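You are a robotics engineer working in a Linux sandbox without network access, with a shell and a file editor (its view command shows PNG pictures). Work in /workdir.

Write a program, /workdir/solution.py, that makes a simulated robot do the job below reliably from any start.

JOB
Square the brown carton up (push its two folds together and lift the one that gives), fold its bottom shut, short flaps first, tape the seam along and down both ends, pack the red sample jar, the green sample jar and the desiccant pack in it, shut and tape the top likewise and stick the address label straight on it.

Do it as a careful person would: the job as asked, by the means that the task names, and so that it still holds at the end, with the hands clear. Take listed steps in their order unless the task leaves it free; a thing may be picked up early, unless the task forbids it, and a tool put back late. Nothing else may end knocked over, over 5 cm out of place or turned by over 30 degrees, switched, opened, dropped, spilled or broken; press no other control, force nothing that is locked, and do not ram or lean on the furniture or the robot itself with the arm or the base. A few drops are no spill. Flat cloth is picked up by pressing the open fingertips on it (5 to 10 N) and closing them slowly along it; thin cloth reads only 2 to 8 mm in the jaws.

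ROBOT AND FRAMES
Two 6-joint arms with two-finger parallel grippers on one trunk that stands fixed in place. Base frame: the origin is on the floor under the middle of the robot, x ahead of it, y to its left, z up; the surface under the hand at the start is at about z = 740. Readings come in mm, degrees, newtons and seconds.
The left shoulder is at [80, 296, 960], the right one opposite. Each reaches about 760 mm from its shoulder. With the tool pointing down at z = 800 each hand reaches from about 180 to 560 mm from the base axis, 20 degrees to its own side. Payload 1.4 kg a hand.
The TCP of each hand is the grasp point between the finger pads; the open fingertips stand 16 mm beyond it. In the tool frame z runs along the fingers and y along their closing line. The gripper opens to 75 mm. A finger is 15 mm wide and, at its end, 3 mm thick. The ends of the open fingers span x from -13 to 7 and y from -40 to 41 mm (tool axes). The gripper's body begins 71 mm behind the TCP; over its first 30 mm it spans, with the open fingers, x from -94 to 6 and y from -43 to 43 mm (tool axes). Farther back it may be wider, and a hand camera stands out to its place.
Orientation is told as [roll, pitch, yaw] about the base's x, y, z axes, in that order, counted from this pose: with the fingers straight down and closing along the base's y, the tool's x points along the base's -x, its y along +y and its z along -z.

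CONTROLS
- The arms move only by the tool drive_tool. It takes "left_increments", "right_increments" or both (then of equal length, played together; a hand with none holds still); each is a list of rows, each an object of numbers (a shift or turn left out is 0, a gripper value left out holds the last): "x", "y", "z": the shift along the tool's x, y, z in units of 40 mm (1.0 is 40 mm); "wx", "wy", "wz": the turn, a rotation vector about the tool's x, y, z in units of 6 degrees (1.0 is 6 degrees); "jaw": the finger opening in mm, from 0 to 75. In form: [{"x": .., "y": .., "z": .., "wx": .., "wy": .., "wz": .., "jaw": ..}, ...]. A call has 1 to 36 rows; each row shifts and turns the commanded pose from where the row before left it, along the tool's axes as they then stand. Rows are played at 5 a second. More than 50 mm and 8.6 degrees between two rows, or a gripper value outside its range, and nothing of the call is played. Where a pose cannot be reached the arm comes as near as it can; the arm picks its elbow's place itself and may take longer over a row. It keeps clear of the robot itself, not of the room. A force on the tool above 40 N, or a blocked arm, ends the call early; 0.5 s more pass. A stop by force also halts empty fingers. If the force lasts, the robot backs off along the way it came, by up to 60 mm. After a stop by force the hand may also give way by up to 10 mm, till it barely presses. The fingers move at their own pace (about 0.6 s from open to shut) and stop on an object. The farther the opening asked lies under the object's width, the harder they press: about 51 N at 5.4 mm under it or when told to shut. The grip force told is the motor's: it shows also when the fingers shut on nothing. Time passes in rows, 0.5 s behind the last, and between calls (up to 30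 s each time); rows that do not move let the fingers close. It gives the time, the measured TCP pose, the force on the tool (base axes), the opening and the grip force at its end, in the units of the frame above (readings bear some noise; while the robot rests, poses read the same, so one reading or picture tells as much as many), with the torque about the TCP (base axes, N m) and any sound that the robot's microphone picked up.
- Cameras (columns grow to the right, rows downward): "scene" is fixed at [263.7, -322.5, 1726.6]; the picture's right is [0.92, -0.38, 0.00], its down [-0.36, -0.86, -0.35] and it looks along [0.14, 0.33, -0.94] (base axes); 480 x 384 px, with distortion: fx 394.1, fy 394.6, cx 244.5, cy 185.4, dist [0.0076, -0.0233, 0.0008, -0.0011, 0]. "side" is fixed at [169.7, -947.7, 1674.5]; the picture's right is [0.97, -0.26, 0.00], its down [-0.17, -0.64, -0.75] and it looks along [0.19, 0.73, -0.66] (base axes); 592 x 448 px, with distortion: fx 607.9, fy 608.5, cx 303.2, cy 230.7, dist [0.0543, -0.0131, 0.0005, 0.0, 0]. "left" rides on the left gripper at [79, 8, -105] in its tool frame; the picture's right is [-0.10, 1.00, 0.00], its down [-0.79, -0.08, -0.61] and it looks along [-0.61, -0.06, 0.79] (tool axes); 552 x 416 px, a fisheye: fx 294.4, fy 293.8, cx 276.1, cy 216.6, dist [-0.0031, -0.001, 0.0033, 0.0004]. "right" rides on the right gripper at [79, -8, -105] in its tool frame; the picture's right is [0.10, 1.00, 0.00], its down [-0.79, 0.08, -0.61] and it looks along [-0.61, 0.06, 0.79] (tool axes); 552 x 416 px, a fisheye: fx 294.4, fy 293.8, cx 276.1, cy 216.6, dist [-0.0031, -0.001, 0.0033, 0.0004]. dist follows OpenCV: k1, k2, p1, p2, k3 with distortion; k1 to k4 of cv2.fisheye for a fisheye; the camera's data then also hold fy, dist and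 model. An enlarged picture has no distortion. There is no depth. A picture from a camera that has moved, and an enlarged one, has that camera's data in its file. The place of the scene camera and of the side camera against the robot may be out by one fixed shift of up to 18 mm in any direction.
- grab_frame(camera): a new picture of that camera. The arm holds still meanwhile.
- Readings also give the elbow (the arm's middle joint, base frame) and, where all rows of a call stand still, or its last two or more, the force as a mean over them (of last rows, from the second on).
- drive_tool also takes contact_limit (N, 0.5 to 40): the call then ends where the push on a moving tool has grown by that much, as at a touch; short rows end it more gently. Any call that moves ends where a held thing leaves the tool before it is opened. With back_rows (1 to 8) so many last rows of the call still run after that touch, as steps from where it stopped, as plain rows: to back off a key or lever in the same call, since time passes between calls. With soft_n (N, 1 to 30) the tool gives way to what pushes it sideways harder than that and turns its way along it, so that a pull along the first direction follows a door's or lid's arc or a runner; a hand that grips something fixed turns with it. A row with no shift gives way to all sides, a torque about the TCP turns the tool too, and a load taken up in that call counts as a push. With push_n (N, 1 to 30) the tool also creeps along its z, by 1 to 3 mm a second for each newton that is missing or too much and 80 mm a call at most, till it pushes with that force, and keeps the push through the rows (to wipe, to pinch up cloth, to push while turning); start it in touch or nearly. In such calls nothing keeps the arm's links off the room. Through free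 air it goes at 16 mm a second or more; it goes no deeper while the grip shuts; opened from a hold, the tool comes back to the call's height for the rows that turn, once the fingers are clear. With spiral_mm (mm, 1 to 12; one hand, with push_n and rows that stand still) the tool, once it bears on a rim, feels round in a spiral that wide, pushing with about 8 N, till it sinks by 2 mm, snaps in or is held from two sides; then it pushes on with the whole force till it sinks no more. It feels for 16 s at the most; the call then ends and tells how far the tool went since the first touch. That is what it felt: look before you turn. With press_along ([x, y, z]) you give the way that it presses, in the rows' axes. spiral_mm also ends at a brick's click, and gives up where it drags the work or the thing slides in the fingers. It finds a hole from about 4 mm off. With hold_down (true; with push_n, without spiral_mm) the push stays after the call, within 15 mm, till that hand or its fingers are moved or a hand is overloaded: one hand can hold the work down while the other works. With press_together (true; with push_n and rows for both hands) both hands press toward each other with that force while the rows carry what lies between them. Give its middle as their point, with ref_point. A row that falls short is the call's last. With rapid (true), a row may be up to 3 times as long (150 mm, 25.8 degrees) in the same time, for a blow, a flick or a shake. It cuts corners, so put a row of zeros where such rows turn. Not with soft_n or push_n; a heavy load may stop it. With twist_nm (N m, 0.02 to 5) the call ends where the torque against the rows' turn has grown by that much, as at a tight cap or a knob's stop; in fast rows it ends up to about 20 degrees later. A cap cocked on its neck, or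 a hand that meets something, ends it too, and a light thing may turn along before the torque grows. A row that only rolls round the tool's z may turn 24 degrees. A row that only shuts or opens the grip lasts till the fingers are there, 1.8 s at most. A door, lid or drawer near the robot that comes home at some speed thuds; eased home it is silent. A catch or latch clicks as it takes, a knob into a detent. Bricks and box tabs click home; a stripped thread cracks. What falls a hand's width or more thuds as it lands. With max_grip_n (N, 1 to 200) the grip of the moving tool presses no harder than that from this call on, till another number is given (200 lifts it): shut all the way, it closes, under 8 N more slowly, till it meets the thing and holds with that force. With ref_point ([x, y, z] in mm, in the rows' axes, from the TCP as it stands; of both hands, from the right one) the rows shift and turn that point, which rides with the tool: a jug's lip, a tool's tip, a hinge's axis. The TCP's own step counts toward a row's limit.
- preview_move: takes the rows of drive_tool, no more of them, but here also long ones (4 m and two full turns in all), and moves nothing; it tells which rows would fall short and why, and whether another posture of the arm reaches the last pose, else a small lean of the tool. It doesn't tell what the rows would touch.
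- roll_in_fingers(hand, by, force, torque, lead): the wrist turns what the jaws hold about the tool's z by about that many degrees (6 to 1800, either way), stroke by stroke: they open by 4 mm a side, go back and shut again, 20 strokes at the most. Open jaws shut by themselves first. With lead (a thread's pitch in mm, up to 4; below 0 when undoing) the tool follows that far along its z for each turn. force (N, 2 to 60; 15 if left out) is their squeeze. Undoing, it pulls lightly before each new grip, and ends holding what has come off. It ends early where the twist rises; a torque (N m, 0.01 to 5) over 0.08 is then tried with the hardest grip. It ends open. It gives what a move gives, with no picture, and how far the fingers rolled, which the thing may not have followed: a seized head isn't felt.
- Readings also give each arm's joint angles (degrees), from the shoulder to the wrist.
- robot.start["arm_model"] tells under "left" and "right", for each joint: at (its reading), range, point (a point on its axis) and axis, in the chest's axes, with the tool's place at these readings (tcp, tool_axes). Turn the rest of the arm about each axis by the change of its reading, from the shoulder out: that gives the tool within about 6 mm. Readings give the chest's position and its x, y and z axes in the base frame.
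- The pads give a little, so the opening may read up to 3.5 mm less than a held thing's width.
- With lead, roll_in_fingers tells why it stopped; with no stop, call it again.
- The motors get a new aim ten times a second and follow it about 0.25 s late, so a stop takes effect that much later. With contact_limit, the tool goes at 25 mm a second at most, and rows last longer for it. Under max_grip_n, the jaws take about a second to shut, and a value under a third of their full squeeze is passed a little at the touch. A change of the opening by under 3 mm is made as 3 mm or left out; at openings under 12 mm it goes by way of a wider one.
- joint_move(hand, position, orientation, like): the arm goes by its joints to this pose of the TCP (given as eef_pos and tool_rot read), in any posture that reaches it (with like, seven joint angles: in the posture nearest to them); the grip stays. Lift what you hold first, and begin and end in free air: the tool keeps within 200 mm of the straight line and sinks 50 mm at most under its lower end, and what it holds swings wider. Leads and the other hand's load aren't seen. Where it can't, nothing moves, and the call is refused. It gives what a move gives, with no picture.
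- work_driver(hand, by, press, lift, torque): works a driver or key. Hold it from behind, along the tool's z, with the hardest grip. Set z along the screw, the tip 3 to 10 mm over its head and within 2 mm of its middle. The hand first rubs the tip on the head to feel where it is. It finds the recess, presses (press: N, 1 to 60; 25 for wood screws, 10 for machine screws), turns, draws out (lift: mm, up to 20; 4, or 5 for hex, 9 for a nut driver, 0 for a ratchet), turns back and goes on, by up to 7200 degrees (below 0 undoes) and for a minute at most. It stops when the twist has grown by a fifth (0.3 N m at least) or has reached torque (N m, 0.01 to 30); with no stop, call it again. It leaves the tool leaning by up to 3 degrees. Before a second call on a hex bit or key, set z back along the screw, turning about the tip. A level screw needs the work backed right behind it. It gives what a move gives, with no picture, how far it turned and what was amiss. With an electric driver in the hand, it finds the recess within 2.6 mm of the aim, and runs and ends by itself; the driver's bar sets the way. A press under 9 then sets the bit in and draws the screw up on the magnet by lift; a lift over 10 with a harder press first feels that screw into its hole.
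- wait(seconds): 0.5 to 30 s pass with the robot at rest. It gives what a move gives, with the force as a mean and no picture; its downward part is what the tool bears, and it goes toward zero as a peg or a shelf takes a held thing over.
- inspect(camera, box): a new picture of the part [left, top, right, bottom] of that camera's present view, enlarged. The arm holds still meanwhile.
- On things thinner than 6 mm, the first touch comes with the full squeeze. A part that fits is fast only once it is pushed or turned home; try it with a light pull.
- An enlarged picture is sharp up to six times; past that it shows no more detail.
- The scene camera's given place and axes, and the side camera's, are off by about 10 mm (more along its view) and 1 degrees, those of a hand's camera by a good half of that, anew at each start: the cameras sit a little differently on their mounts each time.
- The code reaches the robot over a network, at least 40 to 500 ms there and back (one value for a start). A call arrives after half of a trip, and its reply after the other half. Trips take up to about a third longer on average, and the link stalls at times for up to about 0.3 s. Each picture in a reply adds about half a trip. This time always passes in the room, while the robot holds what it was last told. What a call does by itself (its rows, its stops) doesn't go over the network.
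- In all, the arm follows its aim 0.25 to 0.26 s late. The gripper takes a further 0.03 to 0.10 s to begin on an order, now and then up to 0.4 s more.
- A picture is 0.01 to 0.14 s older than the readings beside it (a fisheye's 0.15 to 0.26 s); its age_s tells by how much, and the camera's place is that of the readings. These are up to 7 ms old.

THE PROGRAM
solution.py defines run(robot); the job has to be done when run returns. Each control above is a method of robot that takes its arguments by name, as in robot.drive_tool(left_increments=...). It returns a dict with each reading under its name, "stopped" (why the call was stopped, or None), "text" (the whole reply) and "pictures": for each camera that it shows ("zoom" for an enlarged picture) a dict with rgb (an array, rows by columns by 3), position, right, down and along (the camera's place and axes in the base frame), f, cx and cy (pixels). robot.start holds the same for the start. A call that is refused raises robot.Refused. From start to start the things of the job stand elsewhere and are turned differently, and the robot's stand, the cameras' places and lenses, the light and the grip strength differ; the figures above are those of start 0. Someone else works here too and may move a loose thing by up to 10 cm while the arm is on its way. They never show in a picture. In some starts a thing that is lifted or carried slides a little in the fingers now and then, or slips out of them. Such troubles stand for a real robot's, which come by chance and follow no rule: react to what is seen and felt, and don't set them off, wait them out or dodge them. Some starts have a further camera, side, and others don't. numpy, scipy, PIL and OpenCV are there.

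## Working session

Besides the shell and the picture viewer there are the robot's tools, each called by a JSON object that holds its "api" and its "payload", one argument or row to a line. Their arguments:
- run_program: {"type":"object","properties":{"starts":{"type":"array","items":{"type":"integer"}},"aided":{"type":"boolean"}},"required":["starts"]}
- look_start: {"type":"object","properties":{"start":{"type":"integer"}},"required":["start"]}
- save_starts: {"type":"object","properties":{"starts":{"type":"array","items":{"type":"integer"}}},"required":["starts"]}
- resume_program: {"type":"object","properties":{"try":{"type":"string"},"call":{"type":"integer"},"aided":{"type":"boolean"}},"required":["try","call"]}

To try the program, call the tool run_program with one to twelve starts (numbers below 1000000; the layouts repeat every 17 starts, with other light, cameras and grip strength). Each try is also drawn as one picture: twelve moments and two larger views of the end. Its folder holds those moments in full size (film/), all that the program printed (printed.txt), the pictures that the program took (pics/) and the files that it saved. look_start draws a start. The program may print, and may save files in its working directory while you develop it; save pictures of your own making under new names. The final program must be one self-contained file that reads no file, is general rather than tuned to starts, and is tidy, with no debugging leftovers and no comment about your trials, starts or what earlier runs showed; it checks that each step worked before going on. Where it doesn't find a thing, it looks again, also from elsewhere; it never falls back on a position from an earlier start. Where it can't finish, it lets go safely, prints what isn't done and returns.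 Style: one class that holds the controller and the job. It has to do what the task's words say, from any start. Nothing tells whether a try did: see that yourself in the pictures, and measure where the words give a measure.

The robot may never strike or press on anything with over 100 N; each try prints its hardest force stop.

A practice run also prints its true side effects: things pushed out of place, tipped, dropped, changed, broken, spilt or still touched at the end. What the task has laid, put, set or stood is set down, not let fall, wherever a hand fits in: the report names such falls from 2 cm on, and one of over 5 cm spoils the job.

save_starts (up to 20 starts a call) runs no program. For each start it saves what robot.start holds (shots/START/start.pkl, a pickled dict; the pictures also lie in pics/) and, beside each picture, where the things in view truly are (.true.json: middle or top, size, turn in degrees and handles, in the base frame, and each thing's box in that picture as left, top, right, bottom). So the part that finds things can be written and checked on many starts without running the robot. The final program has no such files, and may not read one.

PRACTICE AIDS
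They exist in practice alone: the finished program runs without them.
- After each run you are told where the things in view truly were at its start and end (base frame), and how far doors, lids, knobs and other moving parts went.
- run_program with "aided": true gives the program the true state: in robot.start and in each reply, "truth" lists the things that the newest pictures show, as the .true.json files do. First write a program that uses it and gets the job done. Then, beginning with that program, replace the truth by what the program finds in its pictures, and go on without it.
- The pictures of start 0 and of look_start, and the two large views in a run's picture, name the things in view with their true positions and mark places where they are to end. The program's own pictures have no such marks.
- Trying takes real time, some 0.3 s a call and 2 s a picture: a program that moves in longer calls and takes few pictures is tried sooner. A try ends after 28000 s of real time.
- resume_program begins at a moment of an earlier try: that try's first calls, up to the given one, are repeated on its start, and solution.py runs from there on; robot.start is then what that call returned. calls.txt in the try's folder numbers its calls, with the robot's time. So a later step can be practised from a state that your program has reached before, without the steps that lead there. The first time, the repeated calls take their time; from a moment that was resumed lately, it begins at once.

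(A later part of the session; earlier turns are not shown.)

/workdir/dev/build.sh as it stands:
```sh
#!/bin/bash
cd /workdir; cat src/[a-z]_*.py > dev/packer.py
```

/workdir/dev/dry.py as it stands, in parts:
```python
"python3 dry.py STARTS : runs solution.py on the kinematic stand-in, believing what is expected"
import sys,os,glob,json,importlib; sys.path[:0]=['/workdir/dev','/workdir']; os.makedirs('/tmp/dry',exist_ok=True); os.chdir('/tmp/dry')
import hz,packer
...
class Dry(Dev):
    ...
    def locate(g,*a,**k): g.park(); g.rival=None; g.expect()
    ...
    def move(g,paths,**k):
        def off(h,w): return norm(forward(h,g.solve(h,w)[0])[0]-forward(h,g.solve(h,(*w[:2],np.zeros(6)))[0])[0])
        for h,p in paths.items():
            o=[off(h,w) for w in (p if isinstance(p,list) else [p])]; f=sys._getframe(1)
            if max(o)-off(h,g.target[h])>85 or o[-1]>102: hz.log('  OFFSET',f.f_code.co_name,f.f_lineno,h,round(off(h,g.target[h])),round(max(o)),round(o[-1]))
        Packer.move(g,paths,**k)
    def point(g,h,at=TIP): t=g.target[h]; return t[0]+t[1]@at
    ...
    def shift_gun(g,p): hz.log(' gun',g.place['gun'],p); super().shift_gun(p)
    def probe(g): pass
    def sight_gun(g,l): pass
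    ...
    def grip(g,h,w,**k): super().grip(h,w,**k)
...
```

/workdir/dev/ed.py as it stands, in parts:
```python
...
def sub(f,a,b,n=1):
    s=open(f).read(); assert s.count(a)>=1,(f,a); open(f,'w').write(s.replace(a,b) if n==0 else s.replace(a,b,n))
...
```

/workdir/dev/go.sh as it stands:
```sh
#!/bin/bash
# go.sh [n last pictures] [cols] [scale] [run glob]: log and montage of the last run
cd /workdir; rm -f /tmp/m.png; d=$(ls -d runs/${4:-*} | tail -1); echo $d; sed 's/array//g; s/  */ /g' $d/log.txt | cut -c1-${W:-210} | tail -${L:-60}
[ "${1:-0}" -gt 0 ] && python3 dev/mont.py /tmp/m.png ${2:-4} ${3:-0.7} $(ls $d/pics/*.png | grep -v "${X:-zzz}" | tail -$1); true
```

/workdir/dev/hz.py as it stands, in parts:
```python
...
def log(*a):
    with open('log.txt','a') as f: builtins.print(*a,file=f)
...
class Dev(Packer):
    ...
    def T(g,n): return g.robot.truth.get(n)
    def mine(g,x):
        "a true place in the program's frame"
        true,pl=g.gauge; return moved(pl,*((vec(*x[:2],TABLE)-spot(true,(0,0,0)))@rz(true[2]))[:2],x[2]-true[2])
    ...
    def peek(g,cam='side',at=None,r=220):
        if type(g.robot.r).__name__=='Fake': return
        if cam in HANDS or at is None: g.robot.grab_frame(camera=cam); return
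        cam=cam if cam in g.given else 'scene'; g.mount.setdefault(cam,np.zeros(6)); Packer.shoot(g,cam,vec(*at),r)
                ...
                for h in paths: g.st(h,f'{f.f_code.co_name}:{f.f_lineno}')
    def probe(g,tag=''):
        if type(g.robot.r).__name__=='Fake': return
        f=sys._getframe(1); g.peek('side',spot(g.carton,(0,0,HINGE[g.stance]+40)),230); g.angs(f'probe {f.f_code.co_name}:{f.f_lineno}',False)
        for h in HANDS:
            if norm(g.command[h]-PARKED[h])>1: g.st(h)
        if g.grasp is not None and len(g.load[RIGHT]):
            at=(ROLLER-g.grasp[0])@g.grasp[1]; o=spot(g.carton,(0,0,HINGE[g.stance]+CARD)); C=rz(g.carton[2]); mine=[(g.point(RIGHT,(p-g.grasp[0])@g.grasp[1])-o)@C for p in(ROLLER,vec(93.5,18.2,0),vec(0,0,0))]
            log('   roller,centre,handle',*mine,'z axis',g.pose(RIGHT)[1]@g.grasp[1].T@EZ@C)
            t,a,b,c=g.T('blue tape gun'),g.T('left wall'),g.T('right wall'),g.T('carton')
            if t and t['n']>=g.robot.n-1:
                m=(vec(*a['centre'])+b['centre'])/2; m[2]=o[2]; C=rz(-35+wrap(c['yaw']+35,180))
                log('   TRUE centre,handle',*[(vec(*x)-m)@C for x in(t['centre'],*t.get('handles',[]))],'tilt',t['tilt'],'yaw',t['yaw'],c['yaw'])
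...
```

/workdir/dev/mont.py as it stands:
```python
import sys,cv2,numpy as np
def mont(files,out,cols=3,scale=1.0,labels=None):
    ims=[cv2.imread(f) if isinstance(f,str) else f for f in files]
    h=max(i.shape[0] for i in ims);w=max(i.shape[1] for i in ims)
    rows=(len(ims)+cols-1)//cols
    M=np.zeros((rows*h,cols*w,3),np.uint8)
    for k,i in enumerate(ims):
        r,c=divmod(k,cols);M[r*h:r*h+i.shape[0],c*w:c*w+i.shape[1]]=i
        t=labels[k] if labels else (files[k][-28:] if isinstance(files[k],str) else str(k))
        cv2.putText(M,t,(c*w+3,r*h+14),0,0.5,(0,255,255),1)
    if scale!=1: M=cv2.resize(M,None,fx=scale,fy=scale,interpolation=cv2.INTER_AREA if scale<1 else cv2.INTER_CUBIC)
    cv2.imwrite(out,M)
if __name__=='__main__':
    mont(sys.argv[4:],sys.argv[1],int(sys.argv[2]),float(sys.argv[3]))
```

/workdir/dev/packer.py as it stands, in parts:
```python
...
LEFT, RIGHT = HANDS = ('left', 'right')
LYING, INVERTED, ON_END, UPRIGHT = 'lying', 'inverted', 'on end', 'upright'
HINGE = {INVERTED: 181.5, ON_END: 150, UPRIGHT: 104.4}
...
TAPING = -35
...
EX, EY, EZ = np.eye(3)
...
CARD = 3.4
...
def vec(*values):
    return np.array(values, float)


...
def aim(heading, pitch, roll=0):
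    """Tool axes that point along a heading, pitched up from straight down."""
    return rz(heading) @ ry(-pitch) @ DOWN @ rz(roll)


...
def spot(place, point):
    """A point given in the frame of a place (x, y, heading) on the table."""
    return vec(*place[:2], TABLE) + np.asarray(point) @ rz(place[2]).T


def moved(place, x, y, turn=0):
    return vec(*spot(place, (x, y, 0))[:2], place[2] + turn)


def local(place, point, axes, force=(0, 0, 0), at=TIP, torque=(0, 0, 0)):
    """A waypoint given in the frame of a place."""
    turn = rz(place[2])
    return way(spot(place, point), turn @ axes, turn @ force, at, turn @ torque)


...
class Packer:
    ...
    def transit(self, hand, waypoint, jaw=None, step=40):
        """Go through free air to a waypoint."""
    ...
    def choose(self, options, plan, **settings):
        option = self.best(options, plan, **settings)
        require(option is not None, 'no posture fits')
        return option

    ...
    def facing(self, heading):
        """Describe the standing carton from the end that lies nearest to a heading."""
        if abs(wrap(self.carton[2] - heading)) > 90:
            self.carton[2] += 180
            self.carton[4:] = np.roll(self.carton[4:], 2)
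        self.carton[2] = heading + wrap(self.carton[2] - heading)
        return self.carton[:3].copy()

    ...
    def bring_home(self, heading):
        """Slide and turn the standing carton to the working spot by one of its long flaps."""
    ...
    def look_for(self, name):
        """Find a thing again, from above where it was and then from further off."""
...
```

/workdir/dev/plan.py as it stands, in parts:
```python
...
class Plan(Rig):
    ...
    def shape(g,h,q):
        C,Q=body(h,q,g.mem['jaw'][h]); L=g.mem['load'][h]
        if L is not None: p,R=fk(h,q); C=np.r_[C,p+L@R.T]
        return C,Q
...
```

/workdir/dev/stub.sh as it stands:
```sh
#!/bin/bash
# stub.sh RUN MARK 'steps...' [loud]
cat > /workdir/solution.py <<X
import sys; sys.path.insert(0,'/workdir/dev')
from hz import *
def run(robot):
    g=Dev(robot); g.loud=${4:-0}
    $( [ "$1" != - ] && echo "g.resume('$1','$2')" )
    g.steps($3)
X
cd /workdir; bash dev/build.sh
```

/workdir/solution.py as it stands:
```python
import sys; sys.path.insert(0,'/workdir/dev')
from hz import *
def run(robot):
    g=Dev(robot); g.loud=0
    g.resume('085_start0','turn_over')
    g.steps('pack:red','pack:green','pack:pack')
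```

View /tmp/m.png

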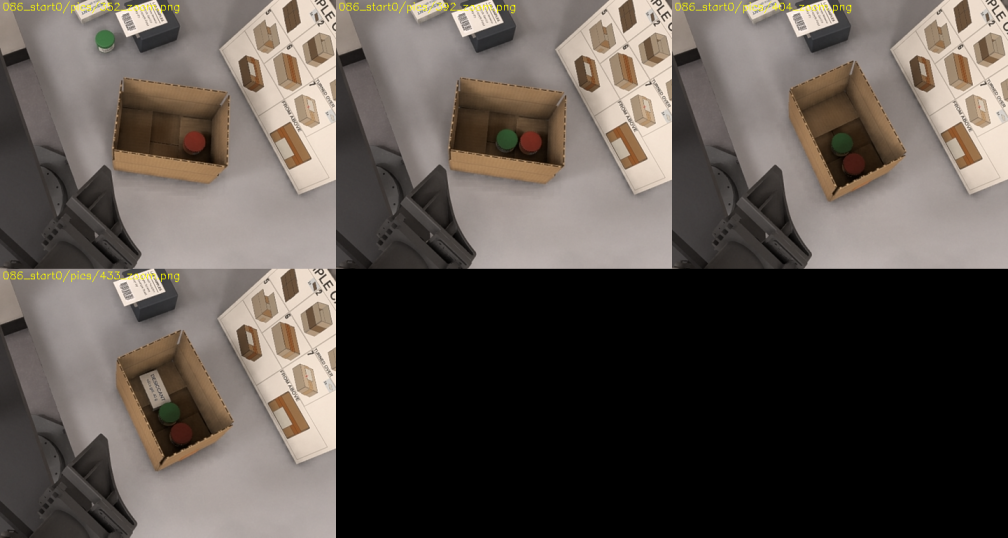

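```bash
cd /workdir; bash dev/stub.sh 086_start0 pack_pack "'fold_short2','fold_far2','fold_near2','press_long2','tape2'"; timeout 500 python3 dev/dry.py 0 2>&1 | tail -30; tail -3 runs/086_start0/calls.txt
```

```text
-- start 0
  tight fold_pair 1285 {'hh': 8}
  tight roll_flap 1300 {'hh': 11}
  tight roll_flap 1302 {'hh': 7}
  tight fold_far 1323 {'hh': 11}
  OFFSET fold_pair 1285 left 0 91 91
  tight fold_pair 1285 {'hh': -2}
  OFFSET tape 1448 left 0 95 95
  tight tape 1457 {'r:placard': 2}
  OFFSET tape 1470 left 0 88 88
  tight tape 1472 {'hl': 12}
  tight tape 1476 {'hl': 3}
  tight tape 1478 {'hl': 4}
  tight tape 1480 {'hl': 11}
== tape2 call 441 t=222 cpu=3
371 756.6 s inspect
372 756.8 s grab_frame
373 757.1 s grab_frame
```

{"api": "resume_program", "payload": {
  "try": "086_start0",
  "call": 373,
  "aided": true
}}

```text
start 0: the program ran to its end; ended at 995 s after 101 calls; force stops 0; side effects: green sample jar was dropped, not set down; green sample jar was let fall 5 cm into its place; picture: runs/087_start0/film.png
truly, at the start (base frame, mm): brown carton middle [412.0, -70.0, 742.0], turned -90.0 degrees; red sample jar middle [300.0, 237.0, 760.0], turned 121.0 degrees; brown carton inside top [367.0, -70.0, 823.0], turned -90.0 degrees; green sample jar middle [424.0, 189.0, 760.0], turned -6.0 degrees; desiccant pack middle [430.0, 304.0, 752.0], turned -174.0 degrees; address label middle [527.0, 190.0, 815.0], turned -90.0 degrees; brown carton left bottom flap middle [325.0, -35.0, 748.0], turned to 0.0 degrees (shut 90.0, open 0.0); brown carton front bottom flap middle [321.0, -70.0, 742.0], turned to 0.0 degrees (shut 90.0, open 0.0); brown carton left wall middle [412.0, -35.0, 748.0], turned to 2.0 degrees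 (shut 90.0, open 0.0); brown carton back bottom flap middle [321.0, -230.0, 751.0], turned to 0.0 degrees (shut 90.0, open 0.0); brown carton right bottom flap middle [324.0, -265.0, 745.0], turned to -0.0 degrees (shut 90.0, open 0.0); brown carton back wall middle [412.0, -230.0, 751.0], turned to 178.0 degrees (shut 90.0, open 0.0); brown carton left top flap middle [499.0, -35.0, 748.0], turned to 0.0 degrees (shut 90.0, open 0.0); brown carton front top flap middle [503.0, -70.0, 742.0], turned to 0.0 degrees (shut 90.0, open 0.0); brown carton right wall middle [412.0, -265.0, 745.0], turned to 2.0 degrees (shut 90.0, open 0.0); brown carton back top flap middle [503.0, -230.0, 751.0], turned to 0.0 degrees (shut 90.0, open 0.0)
truly, at the end (base frame, mm): brown carton middle [416.0, -200.0, 792.0], turned 146.0 degrees; red sample jar middle [522.0, -165.0, 767.0], turned 28.0 degrees; green sample jar middle [370.0, 21.0, 760.0], turned 58.0 degrees; desiccant pack middle [402.0, -101.0, 759.0], turned -37.0 degrees; address label middle [527.0, 190.0, 815.0], turned -90.0 degrees; label feeder middle [553.0, 190.0, 777.0], turned -90.0 degrees; brown carton front top flap middle [438.0, -166.0, 843.0], turned to 90.2 degrees (shut 90.0, open 0.0); brown carton right top flap middle [398.0, -89.0, 839.0], turned to 90.0 degrees (shut 90.0, open 0.0); brown carton back top flap middle [484.0, -97.0, 843.0], turned to 90.3 degrees (shut 90.0, open 0.0); brown carton left top flap middle [524.0, -174.0, 839.0], turned to 90.0 degrees (shut 90.0, open 0.0); brown carton right wall middle [364.0, -66.0, 792.0], turned to 89.7 degrees (shut 90.0, open 0.0)
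truly, parts that move: brown carton left bottom flap turns from 90 (shut) to 0 (open) degrees: 0 at the start, 0 to 89.8 on the way, 89.7 at the end; brown carton front bottom flap turns from 90 (shut) to 0 (open) degrees: 0 at the start, 0 to 90.1 on the way, 90 at the end; brown carton left wall turns from 90 (shut) to 0 (open) degrees: 2 at the start, 2 to 89.7 on the way, 89.7 at the end; brown carton back bottom flap turns from 90 (shut) to 0 (open) degrees: 0 at the start, 0 to 90.1 on the way, 90 at the end; brown carton right bottom flap turns from 90 (shut) to 0 (open) degrees: -0 at the start, -0 to 89.8 on the way, 89.7 at the end; brown carton back wall turns from 90 (shut) to 0 (open) degrees: 178 at the start, 90.3 to 178 on the way, 90.3 at the end; brown carton left top flap turns from 90 (shut) to 0 (open) degrees: 0 at the start, 0 to 128.9 on the way, 90 at the end; brown carton front top flap turns from 90 (shut) to 0 (open) degrees: 0 at the start, 0 to 90.3 on the way, 90.2 at the end
```

```bash
cd /workdir; X='_left\|_right' bash dev/go.sh 12 4 0.55; sed -n 296,336p runs/087_start0/calls.txt; ls runs/087_start0; tail -20 runs/087_start0/printed.txt
```

```text
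runs/087_start0
#384 seen [ 462 -132 91 88 2 75 1 74] | ltf=69 rtf=76 rw=88 [ 461.8 -130.4 90.6] z=792 tilt=90?
== fold_short2 call 384 t=786.8
#402 seen [ 464 -137 91 87 40 88 2 88] | btf=37 ltf=83 rtf=88 rw=88 [ 463.8 -134.4 90.6] z=792 tilt=90?
== fold_far2 call 402 t=821.2
#416 seen [ 459 -135 145 90 35 90 40 88] | btf=32 ftf=38 ltf=86 rtf=86 rw=90 [ 414.1 -157.5 144.6] z=792 tilt=90?
== fold_near2 call 416 t=849.2
#427 seen [ 454 -136 -35 89 51 92 53 88] | btf=49 ftf=48 ltf=87 rtf=87 rw=90 [ 453.3 -133.3 145.6] z=792 tilt=90?
== press_long2 call 427 t=872.4
 sight False [33.9 0.4 5. ] [0. 0.4 0. ] was [35. 0. 0.] [0. 0.4 0. ]
 sight True [35. -0.9 5. ] [ 0. 1. -0.] was [33.9 0.4 5. ] [0. 0.4 0. ]
#442 SOUND heard: rip
#443 SOUND heard: snap, rip, rip
#445 SOUND heard: rip
#446 probe tape:1461 bbf=90 btf=90 fbf=90 ftf=90 ltf=90 rbf=90 rtf=90 rw=90 [ 453.3 -133.8 145.6] z=792 tilt=90?
#446 l tip=[390.7 -89.9 847.1] e=[-1.1 2.9 -0.5] er=[0.7 1.1 0.2] F=[-0.3 0. 16.2] w=45.6
#446 r tip=[ 534.8 -179.3 1055.6] e=[-0.8 -0.7 -4. ] er=[0.1 0.2 0.2] F=[ 3. -1.3 5.6] w=21.8
 roller,centre,handle [101. -1.2 8. ] [121.6 -1. 157.4] [ 84.7 -1. 245.2] z axis [ 0. -1. 0.]
 TRUE centre,handle [121.9 -1. 157.2] [ 85.8 -1.2 245.2] tilt 90 yaw -35.0 146.0
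#447 SOUND heard: rip, rip
#450 SOUND heard: rip, rip, rip, rip, rip
#454 probe tape:1471 bbf=90 btf=90 fbf=90 ftf=90 ltf=90 rbf=90 rtf=90 rw=90 [ 453.3 -134.3 145.6] z=792 tilt=90?
#454 l tip=[ 446.7 -123.6 847.4] e=[2.9 0.2 2.2] er=[-0.2 0.4 0.5] F=[ 2.4 -0.2 13.6] w=0.0
#454 r tip=[217.5 36.7 965.2] e=[-4. -1.4 -3.1] er=[0. 0.6 0. ] F=[ 1.5 -0.3 -2.1] w=21.8
 roller,centre,handle [-149.8 -4.1 -23.1] [-235.9 -3.4 100.7] [-322.6 -3.3 140.2] z axis [ 0. -1. 0.]
 TRUE centre,handle [-235.3 1.1 100.2] [-321.9 0.6 141.2] tilt 90 yaw -34.0 146.0
#455 SOUND heard: rip
#456 probe tape:1473 bbf=90 btf=90 fbf=90 ftf=90 ltf=90 rbf=90 rtf=90 rw=90 [ 453.3 -134.3 145.6] z=792 tilt=90?
#456 l tip=[ 446.7 -123.6 847.4] e=[2.9 0.2 2.2] er=[-0.2 0.4 0.5] F=[ 1.9 -1.3 13.5] w=0.0
#456 r tip=[230.6 26. 961.6] e=[-3.4 -3.4 -6.6] er=[-0.9 0.1 -0.5] F=[-3.9 4.2 -3.5] w=21.8
 roller,centre,handle [-130.8 -7.8 -24.2] [-218.9 -5.4 98.1] [-306.2 -4.2 136.2] z axis [-0. -1. 0.]
 TRUE centre,handle [-219.2 -1.3 98.2] [-305.5 -0.4 137.2] tilt 89 yaw -35.0 146.0
#457 SOUND heard: rip, snap, rip
#458 probe tape:1475 bbf=90 btf=90 fbf=90 ftf=90 ltf=90 rbf=90 rtf=90 rw=90 [ 453.3 -134.3 145.6] z=792 tilt=90?
#458 l tip=[ 446.6 -123.6 847.5] e=[2.9 0.1 2.3] er=[-0.2 0.5 0.5] F=[ 1.5 -0.5 13.4] w=0.0
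#458 r tip=[225. 30. 916.4] e=[-3. -3.6 -5. ] er=[-0.9 -0. 0.3] F=[-3.3 2.4 -3.4] w=21.8
 roller,centre,handle [-130.3 -5.5 -61.4] [-224.8 -4.6 56. ] [-314.1 -4.6 89.3] z axis [ 0. -1. 0.]
 TRUE centre,handle [-224.8 -0.2 57.2] [-314.1 -0.2 91.2] tilt 90 yaw -34.0 146.0
#459 SOUND heard: snap
#460 probe tape:1477 bbf=90 btf=90 fbf=90 ftf=90 ltf=90 rbf=90 rtf=90 rw=90 [ 453.8 -134.3 145.6] z=792 tilt=90?
#460 l tip=[ 447.1 -123.9 847.3] e=[ 3.4 -0.2 2. ] er=[-0.3 0.3 0.5] F=[ 1.6 0. 13.2] w=0.0
#460 r tip=[272.3 -3.9 960.1] e=[-5.2 -3.4 -8.3] er=[-1.2 -0.8 0.7] F=[-5.5 3. -6. ] w=21.8
 roller,centre,handle [-129.2 -6.4 -63.8] [-175. -5.5 79.9] [-246.2 -5.7 143.2] z axis [ 0. -1. 0.]
 TRUE centre,handle [-176.4 -1.4 81.2] [-247.1 -2. 145.2] tilt 90 yaw -34.0 146.0
#462 probe tape:1479 bbf=90 btf=90 fbf=90 ftf=90 ltf=90 rbf=90 rtf=90 rw=90 [ 453.8 -134.3 145.6] z=792 tilt=90?
#462 l tip=[ 447.1 -123.9 847.3] e=[ 3.4 -0.2 2. ] er=[-0.3 0.3 0.5] F=[ 1.2 0. 13.3] w=0.0
#462 r tip=[220. 30.7 944.2] e=[-3.4 -6.1 -7.8] er=[-0.7 0.6 0.4] F=[ 0.8 -1.9 -4.3] w=21.8
 roller,centre,handle [-169.7 -8.6 -65.7] [-234. -6.9 70.7] [-312.9 -6.7 124.1] z axis [ 0. -1. 0.]
 TRUE centre,handle [-235.2 -3.6 69.2] [-312.8 -2.9 124.2] tilt 89 yaw -35.0 146.0
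#474 seen [ 453 -135 -34 90 90 90 90 90] | btf=90 ftf=90 ltf=90 rtf=90 rw=90 [ 453.8 -134.8 145.6] z=792 tilt=90?
== tape2 call 474 t=994.6
296 589.3 s grab_frame
297 589.5 s grab_frame
298 593.4 s drive_tool
299 593.5 s grab_frame
300 595.4 s drive_tool
301 595.5 s grab_frame
302 598.1 s drive_tool
303 599.9 s drive_tool
304 601.6 s drive_tool
305 605.2 s drive_tool
306 607.7 s drive_tool
307 608.9 s drive_tool
308 610.6 s drive_tool
309 615.1 s drive_tool
310 615.2 s grab_frame
311 618.3 s drive_tool
312 618.5 s grab_frame
313 621.0 s drive_tool
314 622.9 s drive_tool
315 625.8 s drive_tool
316 627.4 s drive_tool
317 629.9 s drive_tool
318 631.3 s drive_tool
319 633.0 s drive_tool
320 638.9 s drive_tool
321 639.0 s grab_frame
322 642.2 s drive_tool
323 649.7 s drive_tool
324 649.8 s grab_frame
325 652.4 s drive_tool
326 655.6 s drive_tool
327 657.3 s drive_tool
328 663.8 s drive_tool
329 668.6 s drive_tool
330 670.1 s drive_tool
331 673.3 s drive_tool
332 676.8 s drive_tool
333 677.0 s inspect
334 677.2 s grab_frame
335 677.4 s grab_frame
336 683.6 s drive_tool
at_384.pkl
at_402.pkl
at_416.pkl
at_427.pkl
at_474.pkl
at_fold_far2.pkl
at_fold_near2.pkl
at_fold_short2.pkl
at_press_long2.pkl
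at_tape2.pkl
calls.txt
film
film.png
log.txt
pics
printed.txt
prior_384.pkl
prior_402.pkl
prior_416.pkl
prior_427.pkl
prior_474.pkl
shots.pkl
solution.py
```

View /tmp/m.png

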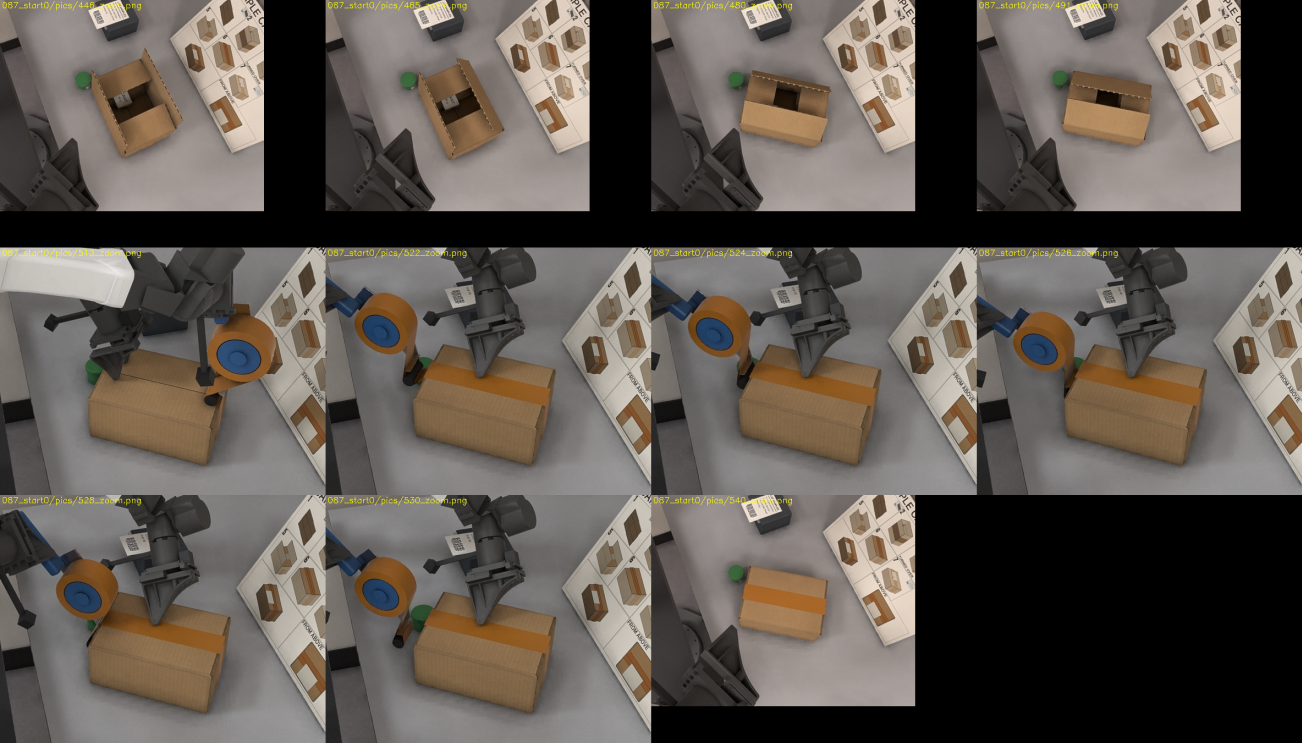

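```bash
cd /workdir; diff <(sed -n 296,336p runs/086_start0/calls.txt) <(sed -n 296,336p runs/087_start0/calls.txt) -y | head -42; grep -h SOUND runs/076_start0/log.txt; cat runs/087_start0/printed.txt | head; ls runs/087_start0/pics | head -80 | tr '\n' ' '
```

```text
296 589.3 s grab_frame						296 589.3 s grab_frame
297 589.5 s grab_frame						297 589.5 s grab_frame
298 593.4 s drive_tool						298 593.4 s drive_tool
299 593.5 s grab_frame						299 593.5 s grab_frame
300 595.4 s drive_tool						300 595.4 s drive_tool
301 595.5 s grab_frame						301 595.5 s grab_frame
302 598.1 s drive_tool						302 598.1 s drive_tool
303 599.9 s drive_tool						303 599.9 s drive_tool
304 601.6 s drive_tool						304 601.6 s drive_tool
305 605.2 s drive_tool						305 605.2 s drive_tool
306 607.7 s drive_tool						306 607.7 s drive_tool
307 608.9 s drive_tool						307 608.9 s drive_tool
308 610.6 s drive_tool						308 610.6 s drive_tool
309 615.1 s drive_tool						309 615.1 s drive_tool
310 615.2 s grab_frame						310 615.2 s grab_frame
311 618.3 s drive_tool						311 618.3 s drive_tool
312 618.5 s grab_frame						312 618.5 s grab_frame
313 621.0 s drive_tool						313 621.0 s drive_tool
314 622.9 s drive_tool						314 622.9 s drive_tool
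315 624.5 s drive_tool					      |	315 625.8 s drive_tool
316 626.2 s drive_tool					      |	316 627.4 s drive_tool
317 628.7 s drive_tool					      |	317 629.9 s drive_tool
318 629.9 s drive_tool					      |	318 631.3 s drive_tool
319 631.6 s drive_tool					      |	319 633.0 s drive_tool
320 637.5 s drive_tool					      |	320 638.9 s drive_tool
321 637.6 s grab_frame					      |	321 639.0 s grab_frame
322 640.8 s drive_tool					      |	322 642.2 s drive_tool
323 648.2 s drive_tool					      |	323 649.7 s drive_tool
324 648.4 s grab_frame					      |	324 649.8 s grab_frame
325 650.9 s drive_tool					      |	325 652.4 s drive_tool
326 653.0 s drive_tool					      |	326 655.6 s drive_tool
327 654.8 s drive_tool					      |	327 657.3 s drive_tool
328 661.3 s drive_tool					      |	328 663.8 s drive_tool
329 666.2 s drive_tool					      |	329 668.6 s drive_tool
330 667.4 s drive_tool					      |	330 670.1 s drive_tool
331 670.7 s drive_tool					      |	331 673.3 s drive_tool
332 674.0 s drive_tool					      |	332 676.8 s drive_tool
333 674.1 s inspect					      |	333 677.0 s inspect
334 674.4 s grab_frame					      |	334 677.2 s grab_frame
335 674.6 s grab_frame					      |	335 677.4 s grab_frame
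336 680.8 s drive_tool					      |	336 683.6 s drive_tool
#215 SOUND heard: rip
#216 SOUND heard: rip
#218 SOUND heard: rip
#220 SOUND heard: rip
#223 SOUND heard: rip, rip, rip, rip, rip
#228 SOUND heard: rip
#230 SOUND heard: rip
#232 SOUND heard: snap
436_right.json 436_right.png 440_left.json 440_left.png 441_right.json 441_right.png 446_zoom.json 446_zoom.png 447_left.json 447_left.png 448_right.json 448_right.png 451_left.json 451_left.png 452_right.json 452_right.png 465_zoom.json 465_zoom.png 466_left.json 466_left.png 467_right.json 467_right.png 469_left.json 469_left.png 480_zoom.json 480_zoom.png 481_left.json 481_left.png 482_right.json 482_right.png 485_left.json 485_left.png 486_right.json 486_right.png 491_zoom.json 491_zoom.png 492_left.json 492_left.png 493_right.json 493_right.png 495_right.json 495_right.png 497_left.json 497_left.png 501_right.json 501_right.png 505_right.json 505_right.png 508_right.json 508_right.png 513_zoom.json 513_zoom.png 522_zoom.json 522_zoom.png 524_zoom.json 524_zoom.png 526_zoom.json 526_zoom.png 528_zoom.json 528_zoom.png 530_zoom.json 530_zoom.png 540_zoom.json 540_zoom.png 541_left.json 541_left.png 543_right.json 543_right.png 
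```

View /workdir/runs/087_start0/film.png

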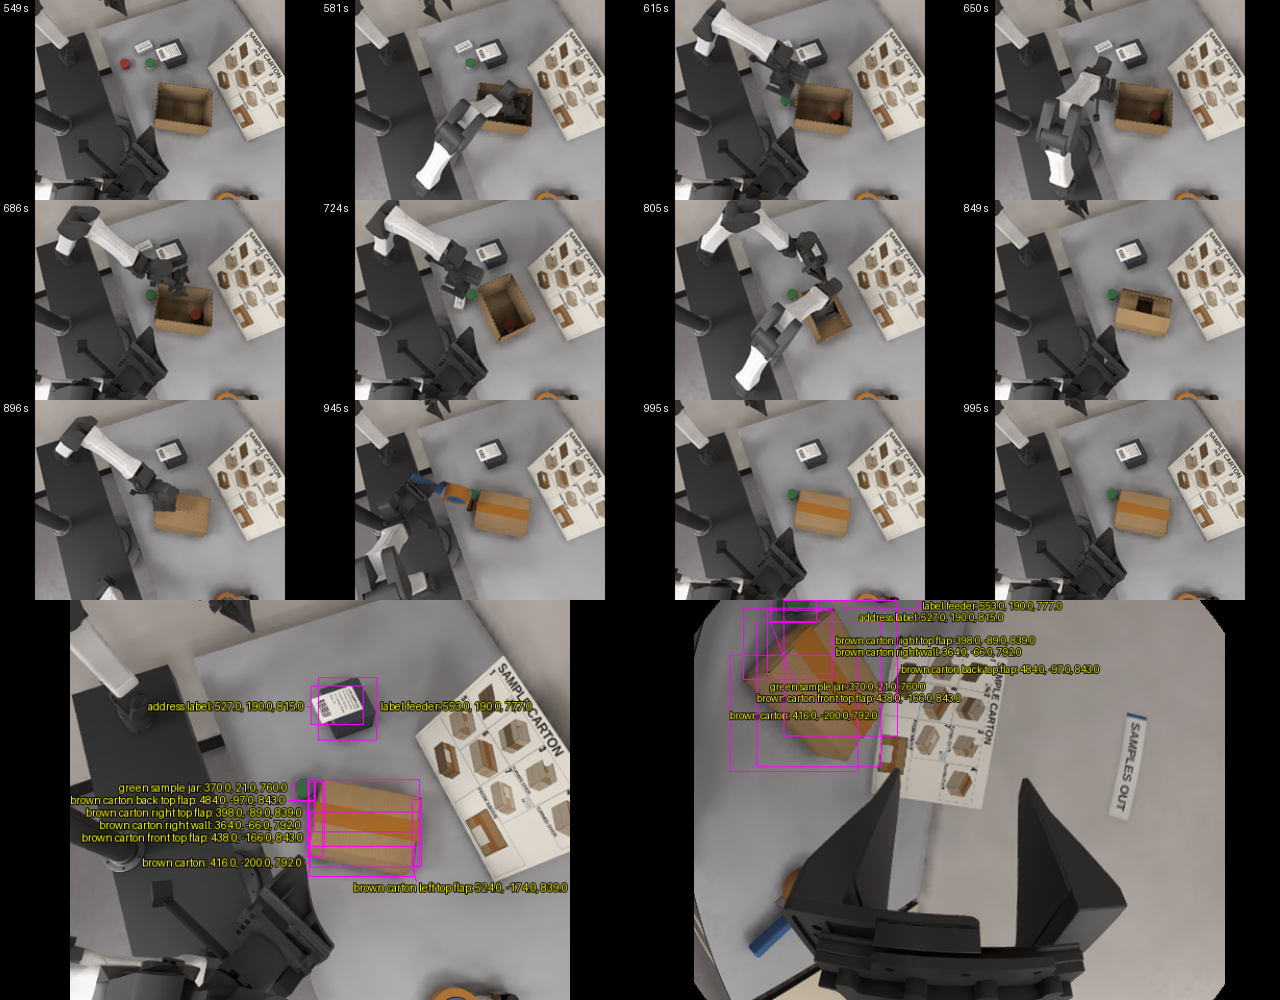

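```bash
cd /workdir; python3 - <<'E'
import cv2,numpy as np
d='runs/087_start0/pics/'
a=cv2.imread(d+'530_zoom.png'); b=cv2.imread(d+'541_left.png'); c=cv2.imread(d+'540_zoom.png')
print(a.shape,b.shape,c.shape)
A=cv2.resize(a[110:400,140:480],None,fx=2,fy=2,interpolation=cv2.INTER_CUBIC)
B=cv2.resize(b,None,fx=1.39,fy=1.39,interpolation=cv2.INTER_CUBIC)
H=max(A.shape[0],B.shape[0]); pad=lambda x:np.pad(x,((0,H-x.shape[0]),(0,0),(0,0)))
cv2.imwrite('/tmp/m.png',np.hstack([pad(A),pad(B)]))
E
```

```text
(450, 592, 3) (416, 552, 3) (384, 480, 3)
```

View /tmp/m.png

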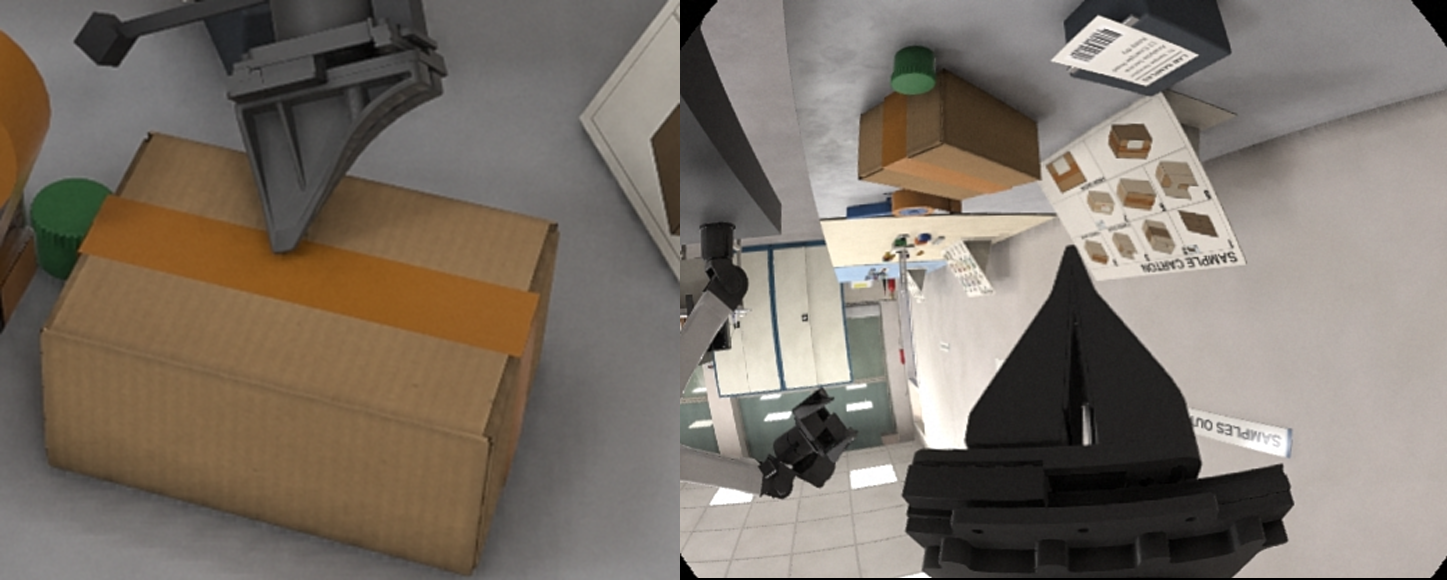

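```bash
cd /workdir
cat > src/g_label.py <<'E'

    # ---- the label

    def stick_label(self):
        """Draw the label off its feeder, lay it on the carton along the seam and press it down."""
        self.bring_home(TAPING)
        self.look_for('label')
        feeder = self.place['label']
        top = moved(self.facing(TAPING), 0, 0)
        height = HINGE[UPRIGHT] + CARD

        def fetch(pitch, roll):
            return [local(feeder, (x, 0, z), aim(0, pitch, roll)) for x, z in ((-90, 85), (-40, 75), (-70, 84), (-110, 160))]

        def lay(x, z, pitch):
            return local(top, (x, 0, height + z), aim(0, pitch, roll))

        def press(x, y, z, force=0):
            return local(top, (x, y, height + z), aim(100, 35), -force * EZ)

        pitch, roll = self.choose(product((65, 55), (90, -90)), lambda posture: {LEFT: fetch(*posture)}, without=('feeder',), opening=30)
        path = fetch(pitch, roll)
        self.transit(LEFT, path[0], jaw=30)
        self.move({LEFT: path[1]}, step=8, hold=1)
        self.grip(LEFT, 0)
        self.probe(vec(*feeder[:2], 800))
        self.move({LEFT: path[2:]}, step=10)
        self.probe(self.point(LEFT))
        self.transit(LEFT, lay(-40, 110, 75), step=20)
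        self.probe()
        for x, z in ((-35, 70), (-32, 50), (-35, 30), (-38, 18)):
            self.move({LEFT: lay(x, z, 70)}, step=8, hold=1)
            self.probe()
        self.transit(RIGHT, press(35, 0, 40), jaw=0)
        self.move({RIGHT: [press(35, 0, 0), press(35, 0, 0, 8)]}, step=8, hold=1)
        self.probe()
        self.grip(LEFT, 12)
        self.probe()
        self.move({LEFT: lay(-80, 18, 70)}, step=6)
        self.probe()
        self.move({LEFT: lay(-140, 60, 70)})
        self.move({RIGHT: [press(35, 0, 0), press(35, 0, 40)]})
        self.probe()
        self.locate()
E
cat dev/build.sh; cat dev/ed.py; python3 - <<'E'
import sys; sys.path.insert(0,'/workdir/dev')
from ed import *
sub('/workdir/dev/hz.py',"""    def probe(g,tag=''):
        if type(g.robot.r).__name__=='Fake': return
        f=sys._getframe(1); g.peek('side',spot(g.carton,(0,0,HINGE[g.stance]+40)),230);""","""    def probe(g,at=None):
        if type(g.robot.r).__name__=='Fake': return
        f=sys._getframe(1); g.peek('side',spot(g.carton,(0,0,HINGE[g.stance]+40)) if at is None else at,getattr(g,'pr',230)); t=g.T('address label'); t and t['n']>=g.robot.n and g.stance==UPRIGHT and log('  label',g.mine((*t['centre'][:2],t['yaw'])),t['centre'][2],t.get('tilt'),t.get('size'));""")
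sub('/workdir/dev/dry.py',"def probe(g): pass","def probe(g,*a): pass")
E
```

```text
#!/bin/bash
cd /workdir; cat src/[a-z]_*.py > dev/packer.py
import os; os.chdir('/workdir')
def sub(f,a,b,n=1):
    s=open(f).read(); assert s.count(a)>=1,(f,a); open(f,'w').write(s.replace(a,b) if n==0 else s.replace(a,b,n))
def between(f,a,b,new):
    s=open(f).read(); i=s.index(a); j=s.index(b,i) if b else len(s); open(f,'w').write(s[:i]+new+s[j:])
A,B,C,D,E,F='src/a_head.py','src/b_arm.py','src/c_see.py','src/d_erect.py','src/e_close.py','src/f_fill.py'
```

```bash
cd /workdir; echo "G='src/g_label.py'" >> dev/ed.py; bash dev/stub.sh 087_start0 tape2 "'stick_label'"; sed -i "s/g.steps/g.pr=150; g.steps/" solution.py; timeout 500 python3 dev/dry.py 0 2>&1 | tail -30
```

```text
-- start 0
  tight stick_label 1637 {'l:feeder': -13}
  tight stick_label 1640 {'l:feeder': -1}
```

{"api": "resume_program", "payload": {
  "try": "087_start0",
  "call": 474,
  "aided": true
}}

```text
start 0: the program ran to its end; ended at 1048 s after 33 calls; force stops 0; side effects: green sample jar was dropped, not set down; green sample jar was let fall 5 cm into its place; picture: runs/088_start0/film.png
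truly, at the start (base frame, mm): brown carton middle [412.0, -70.0, 742.0], turned -90.0 degrees; red sample jar middle [300.0, 237.0, 760.0], turned 121.0 degrees; brown carton inside top [367.0, -70.0, 823.0], turned -90.0 degrees; green sample jar middle [424.0, 189.0, 760.0], turned -6.0 degrees; desiccant pack middle [430.0, 304.0, 752.0], turned -174.0 degrees; address label middle [527.0, 190.0, 815.0], turned -90.0 degrees; brown carton left bottom flap middle [325.0, -35.0, 748.0], turned to 0.0 degrees (shut 90.0, open 0.0); brown carton front bottom flap middle [321.0, -70.0, 742.0], turned to 0.0 degrees (shut 90.0, open 0.0); brown carton left wall middle [412.0, -35.0, 748.0], turned to 2.0 degrees (shut 90.0, open 0.0); brown carton back bottom flap middle [321.0, -230.0, 751.0], turned to 0.0 degrees (shut 90.0, open 0.0); brown carton right bottom flap middle [324.0, -265.0, 745.0], turned to -0.0 degrees (shut 90.0, open 0.0); brown carton back wall middle [412.0, -230.0, 751.0], turned to 178.0 degrees (shut 90.0, open 0.0); brown carton left top flap middle [499.0, -35.0, 748.0], turned to 0.0 degrees (shut 90.0, open 0.0); brown carton front top flap middle [503.0, -70.0, 742.0], turned to 0.0 degrees (shut 90.0, open 0.0); brown carton right wall middle [412.0, -265.0, 745.0], turned to 2.0 degrees (shut 90.0, open 0.0); brown carton back top flap middle [503.0, -230.0, 751.0], turned to 0.0 degrees (shut 90.0, open 0.0)
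truly, at the end (base frame, mm): brown carton middle [416.0, -200.0, 792.0], turned 146.0 degrees; green sample jar middle [370.0, 21.0, 760.0], turned 58.0 degrees; desiccant pack middle [402.0, -101.0, 759.0], turned -37.0 degrees; address label middle [461.0, -131.0, 845.0], turned -124.0 degrees; label feeder middle [553.0, 190.0, 777.0], turned -90.0 degrees; brown carton front top flap middle [439.0, -166.0, 843.0], turned to 90.2 degrees (shut 90.0, open 0.0); brown carton right top flap middle [398.0, -89.0, 839.0], turned to 89.9 degrees (shut 90.0, open 0.0); brown carton back top flap middle [484.0, -97.0, 843.0], turned to 90.2 degrees (shut 90.0, open 0.0); brown carton left top flap middle [524.0, -174.0, 839.0], turned to 89.9 degrees (shut 90.0, open 0.0); brown carton right wall middle [364.0, -66.0, 792.0], turned to 89.7 degrees (shut 90.0, open 0.0)
truly, parts that move: brown carton left bottom flap turns from 90 (shut) to 0 (open) degrees: 0 at the start, 0 to 89.7 on the way, 89.7 at the end; brown carton front bottom flap turns from 90 (shut) to 0 (open) degrees: 0 at the start, 0 to 90 on the way, 90 at the end; brown carton left wall turns from 90 (shut) to 0 (open) degrees: 2 at the start, 2 to 89.7 on the way, 89.7 at the end; brown carton back bottom flap turns from 90 (shut) to 0 (open) degrees: 0 at the start, 0 to 90 on the way, 90 at the end; brown carton right bottom flap turns from 90 (shut) to 0 (open) degrees: -0 at the start, -0 to 89.7 on the way, 89.7 at the end; brown carton back wall turns from 90 (shut) to 0 (open) degrees: 178 at the start, 90.3 to 178 on the way, 90.3 at the end; brown carton left top flap turns from 90 (shut) to 0 (open) degrees: 0 at the start, 0 to 128.9 on the way, 89.9 at the end; brown carton front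 top flap turns from 90 (shut) to 0 (open) degrees: 0 at the start, 0 to 90.3 on the way, 90.2 at the end
```

```bash
cd /workdir; X='_left\|_right' W=150 bash dev/go.sh 12 4 0.6 | grep -v "tip=" | sed 's/[a-z]*f=[0-9]* //g'
```

```text
runs/088_start0
 label [524.1 185.7 -90.4] 823.0 0 [76.0, 114.0, 0.0]
#480 probe stick_label:1639 rw=90 [ 453.8 -134.8 145.6] z=792 tilt=90?
 label [444.1 185.3 -90.4] 873.0 40 [76.0, 114.0, 0.0]
#482 probe stick_label:1641 rw=90 [ 453.8 -134.8 145.6] z=792 tilt=90?
 label [ 452.8 -126.8 -123.4] 936.0 31 [76.0, 114.0, 0.0]
#484 probe stick_label:1643 rw=90 [ 453.8 -134.8 145.6] z=792 tilt=90
 label [ 451.8 -132.8 -124.4] 896.0 35 [76.0, 114.0, 0.0]
#486 probe stick_label:1646 rw=90 [ 453.8 -134.8 145.6] z=792 tilt=90
 label [ 453.8 -133.8 -124.4] 874.0 35 [76.0, 114.0, 0.0]
#488 probe stick_label:1646 rw=90 [ 453.8 -134.8 145.6] z=792 tilt=90
 label [ 457.8 -138.8 -124.4] 868.0 26 [76.0, 114.0, 0.0]
#490 probe stick_label:1646 rw=90 [ 453.8 -134.8 145.6] z=792 tilt=90
 label [ 457.8 -136.8 -124.4] 861.0 17 [76.0, 114.0, 0.0]
#492 probe stick_label:1646 rw=90 [ 453.8 -134.8 145.6] z=792 tilt=90?
 label [ 456.8 -135.8 -124.4] 860.0 28 [76.0, 114.0, 0.0]
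#495 probe stick_label:1649 rw=90 [ 453.8 -134.8 145.6] z=792 tilt=90
 label [ 455.8 -135.8 -124.4] 858.0 17 [76.0, 114.0, 0.0]
#497 probe stick_label:1651 rw=90 [ 453.8 -134.8 145.6] z=792 tilt=90
 label [ 453.8 -134.8 -124.4] 849.0 9 [76.0, 114.0, 0.0]
#499 probe stick_label:1653 rw=90 [ 453.8 -134.8 145.6] z=792 tilt=90
 label [ 453.8 -134.8 -124.4] 845.0 0 [76.0, 114.0, 0.0]
#502 probe stick_label:1656 rw=90 [ 453.8 -134.8 145.6] z=792 tilt=90
#507 seen [ 454 -135 -34 90 91 90 91 90] | rw=90 [ 453.8 -134.8 145.6] z=792 tilt=90?
== stick_label call 507 t=1047.1
```

View /tmp/m.png

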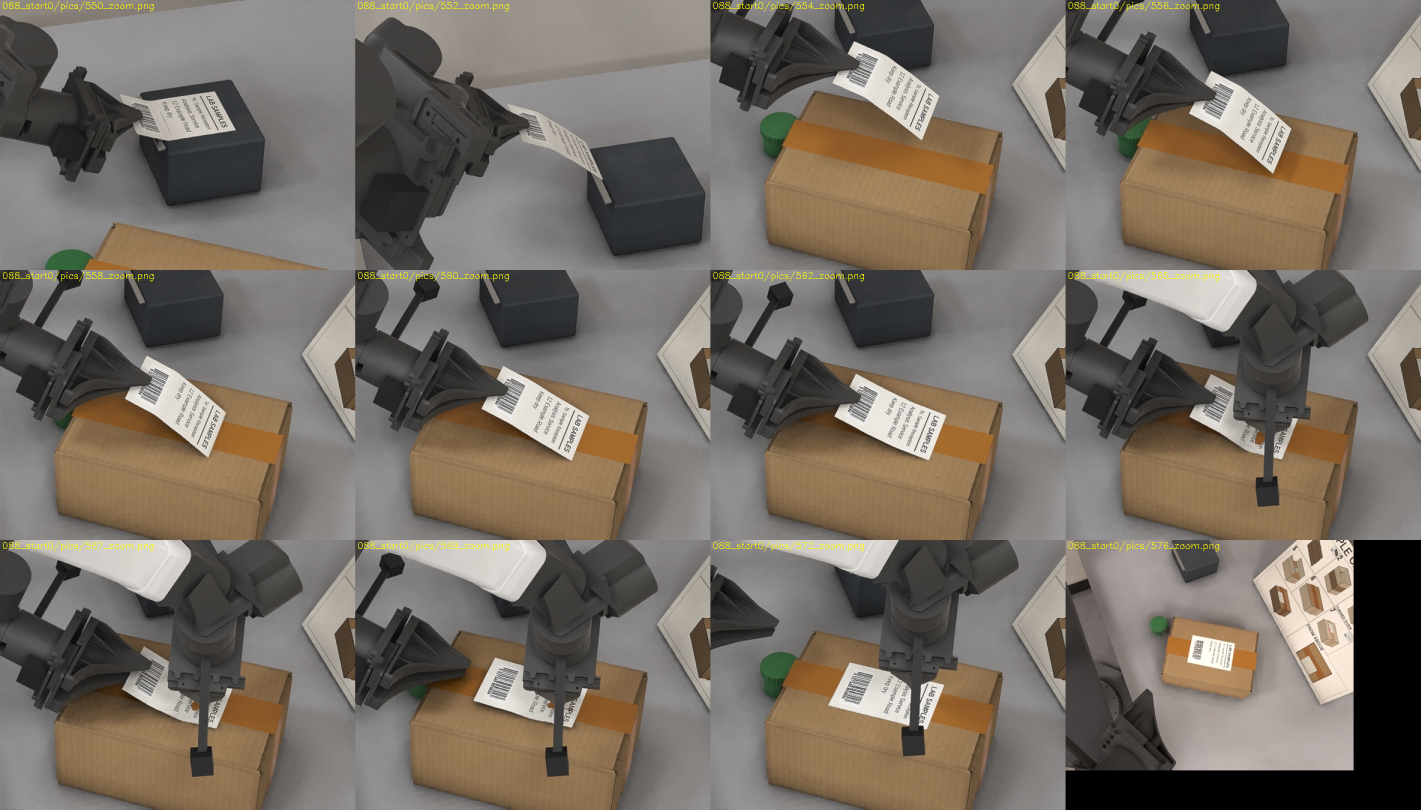

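```bash
cd /workdir; ls pics | head; python3 - <<'E'
import cv2,numpy as np,glob
c=cv2.imread('runs/086_start0/pics/433_zoom.png'); d=cv2.imread('runs/088_start0/pics/576_zoom.png')
fs=sorted(glob.glob('runs/088_start0/pics/*right.png')); print(fs)
e=cv2.imread(fs[-1])
A=cv2.resize(d[20:300,290:480],None,fx=2.5,fy=2.5,interpolation=cv2.INTER_CUBIC)
B=cv2.resize(e[0:280,0:400],None,fx=2.5,fy=2.5,interpolation=cv2.INTER_CUBIC)
cv2.imwrite('/tmp/m.png',np.hstack([A,B]))
E
```

```text
['runs/088_start0/pics/544_right.png', 'runs/088_start0/pics/578_right.png']
```

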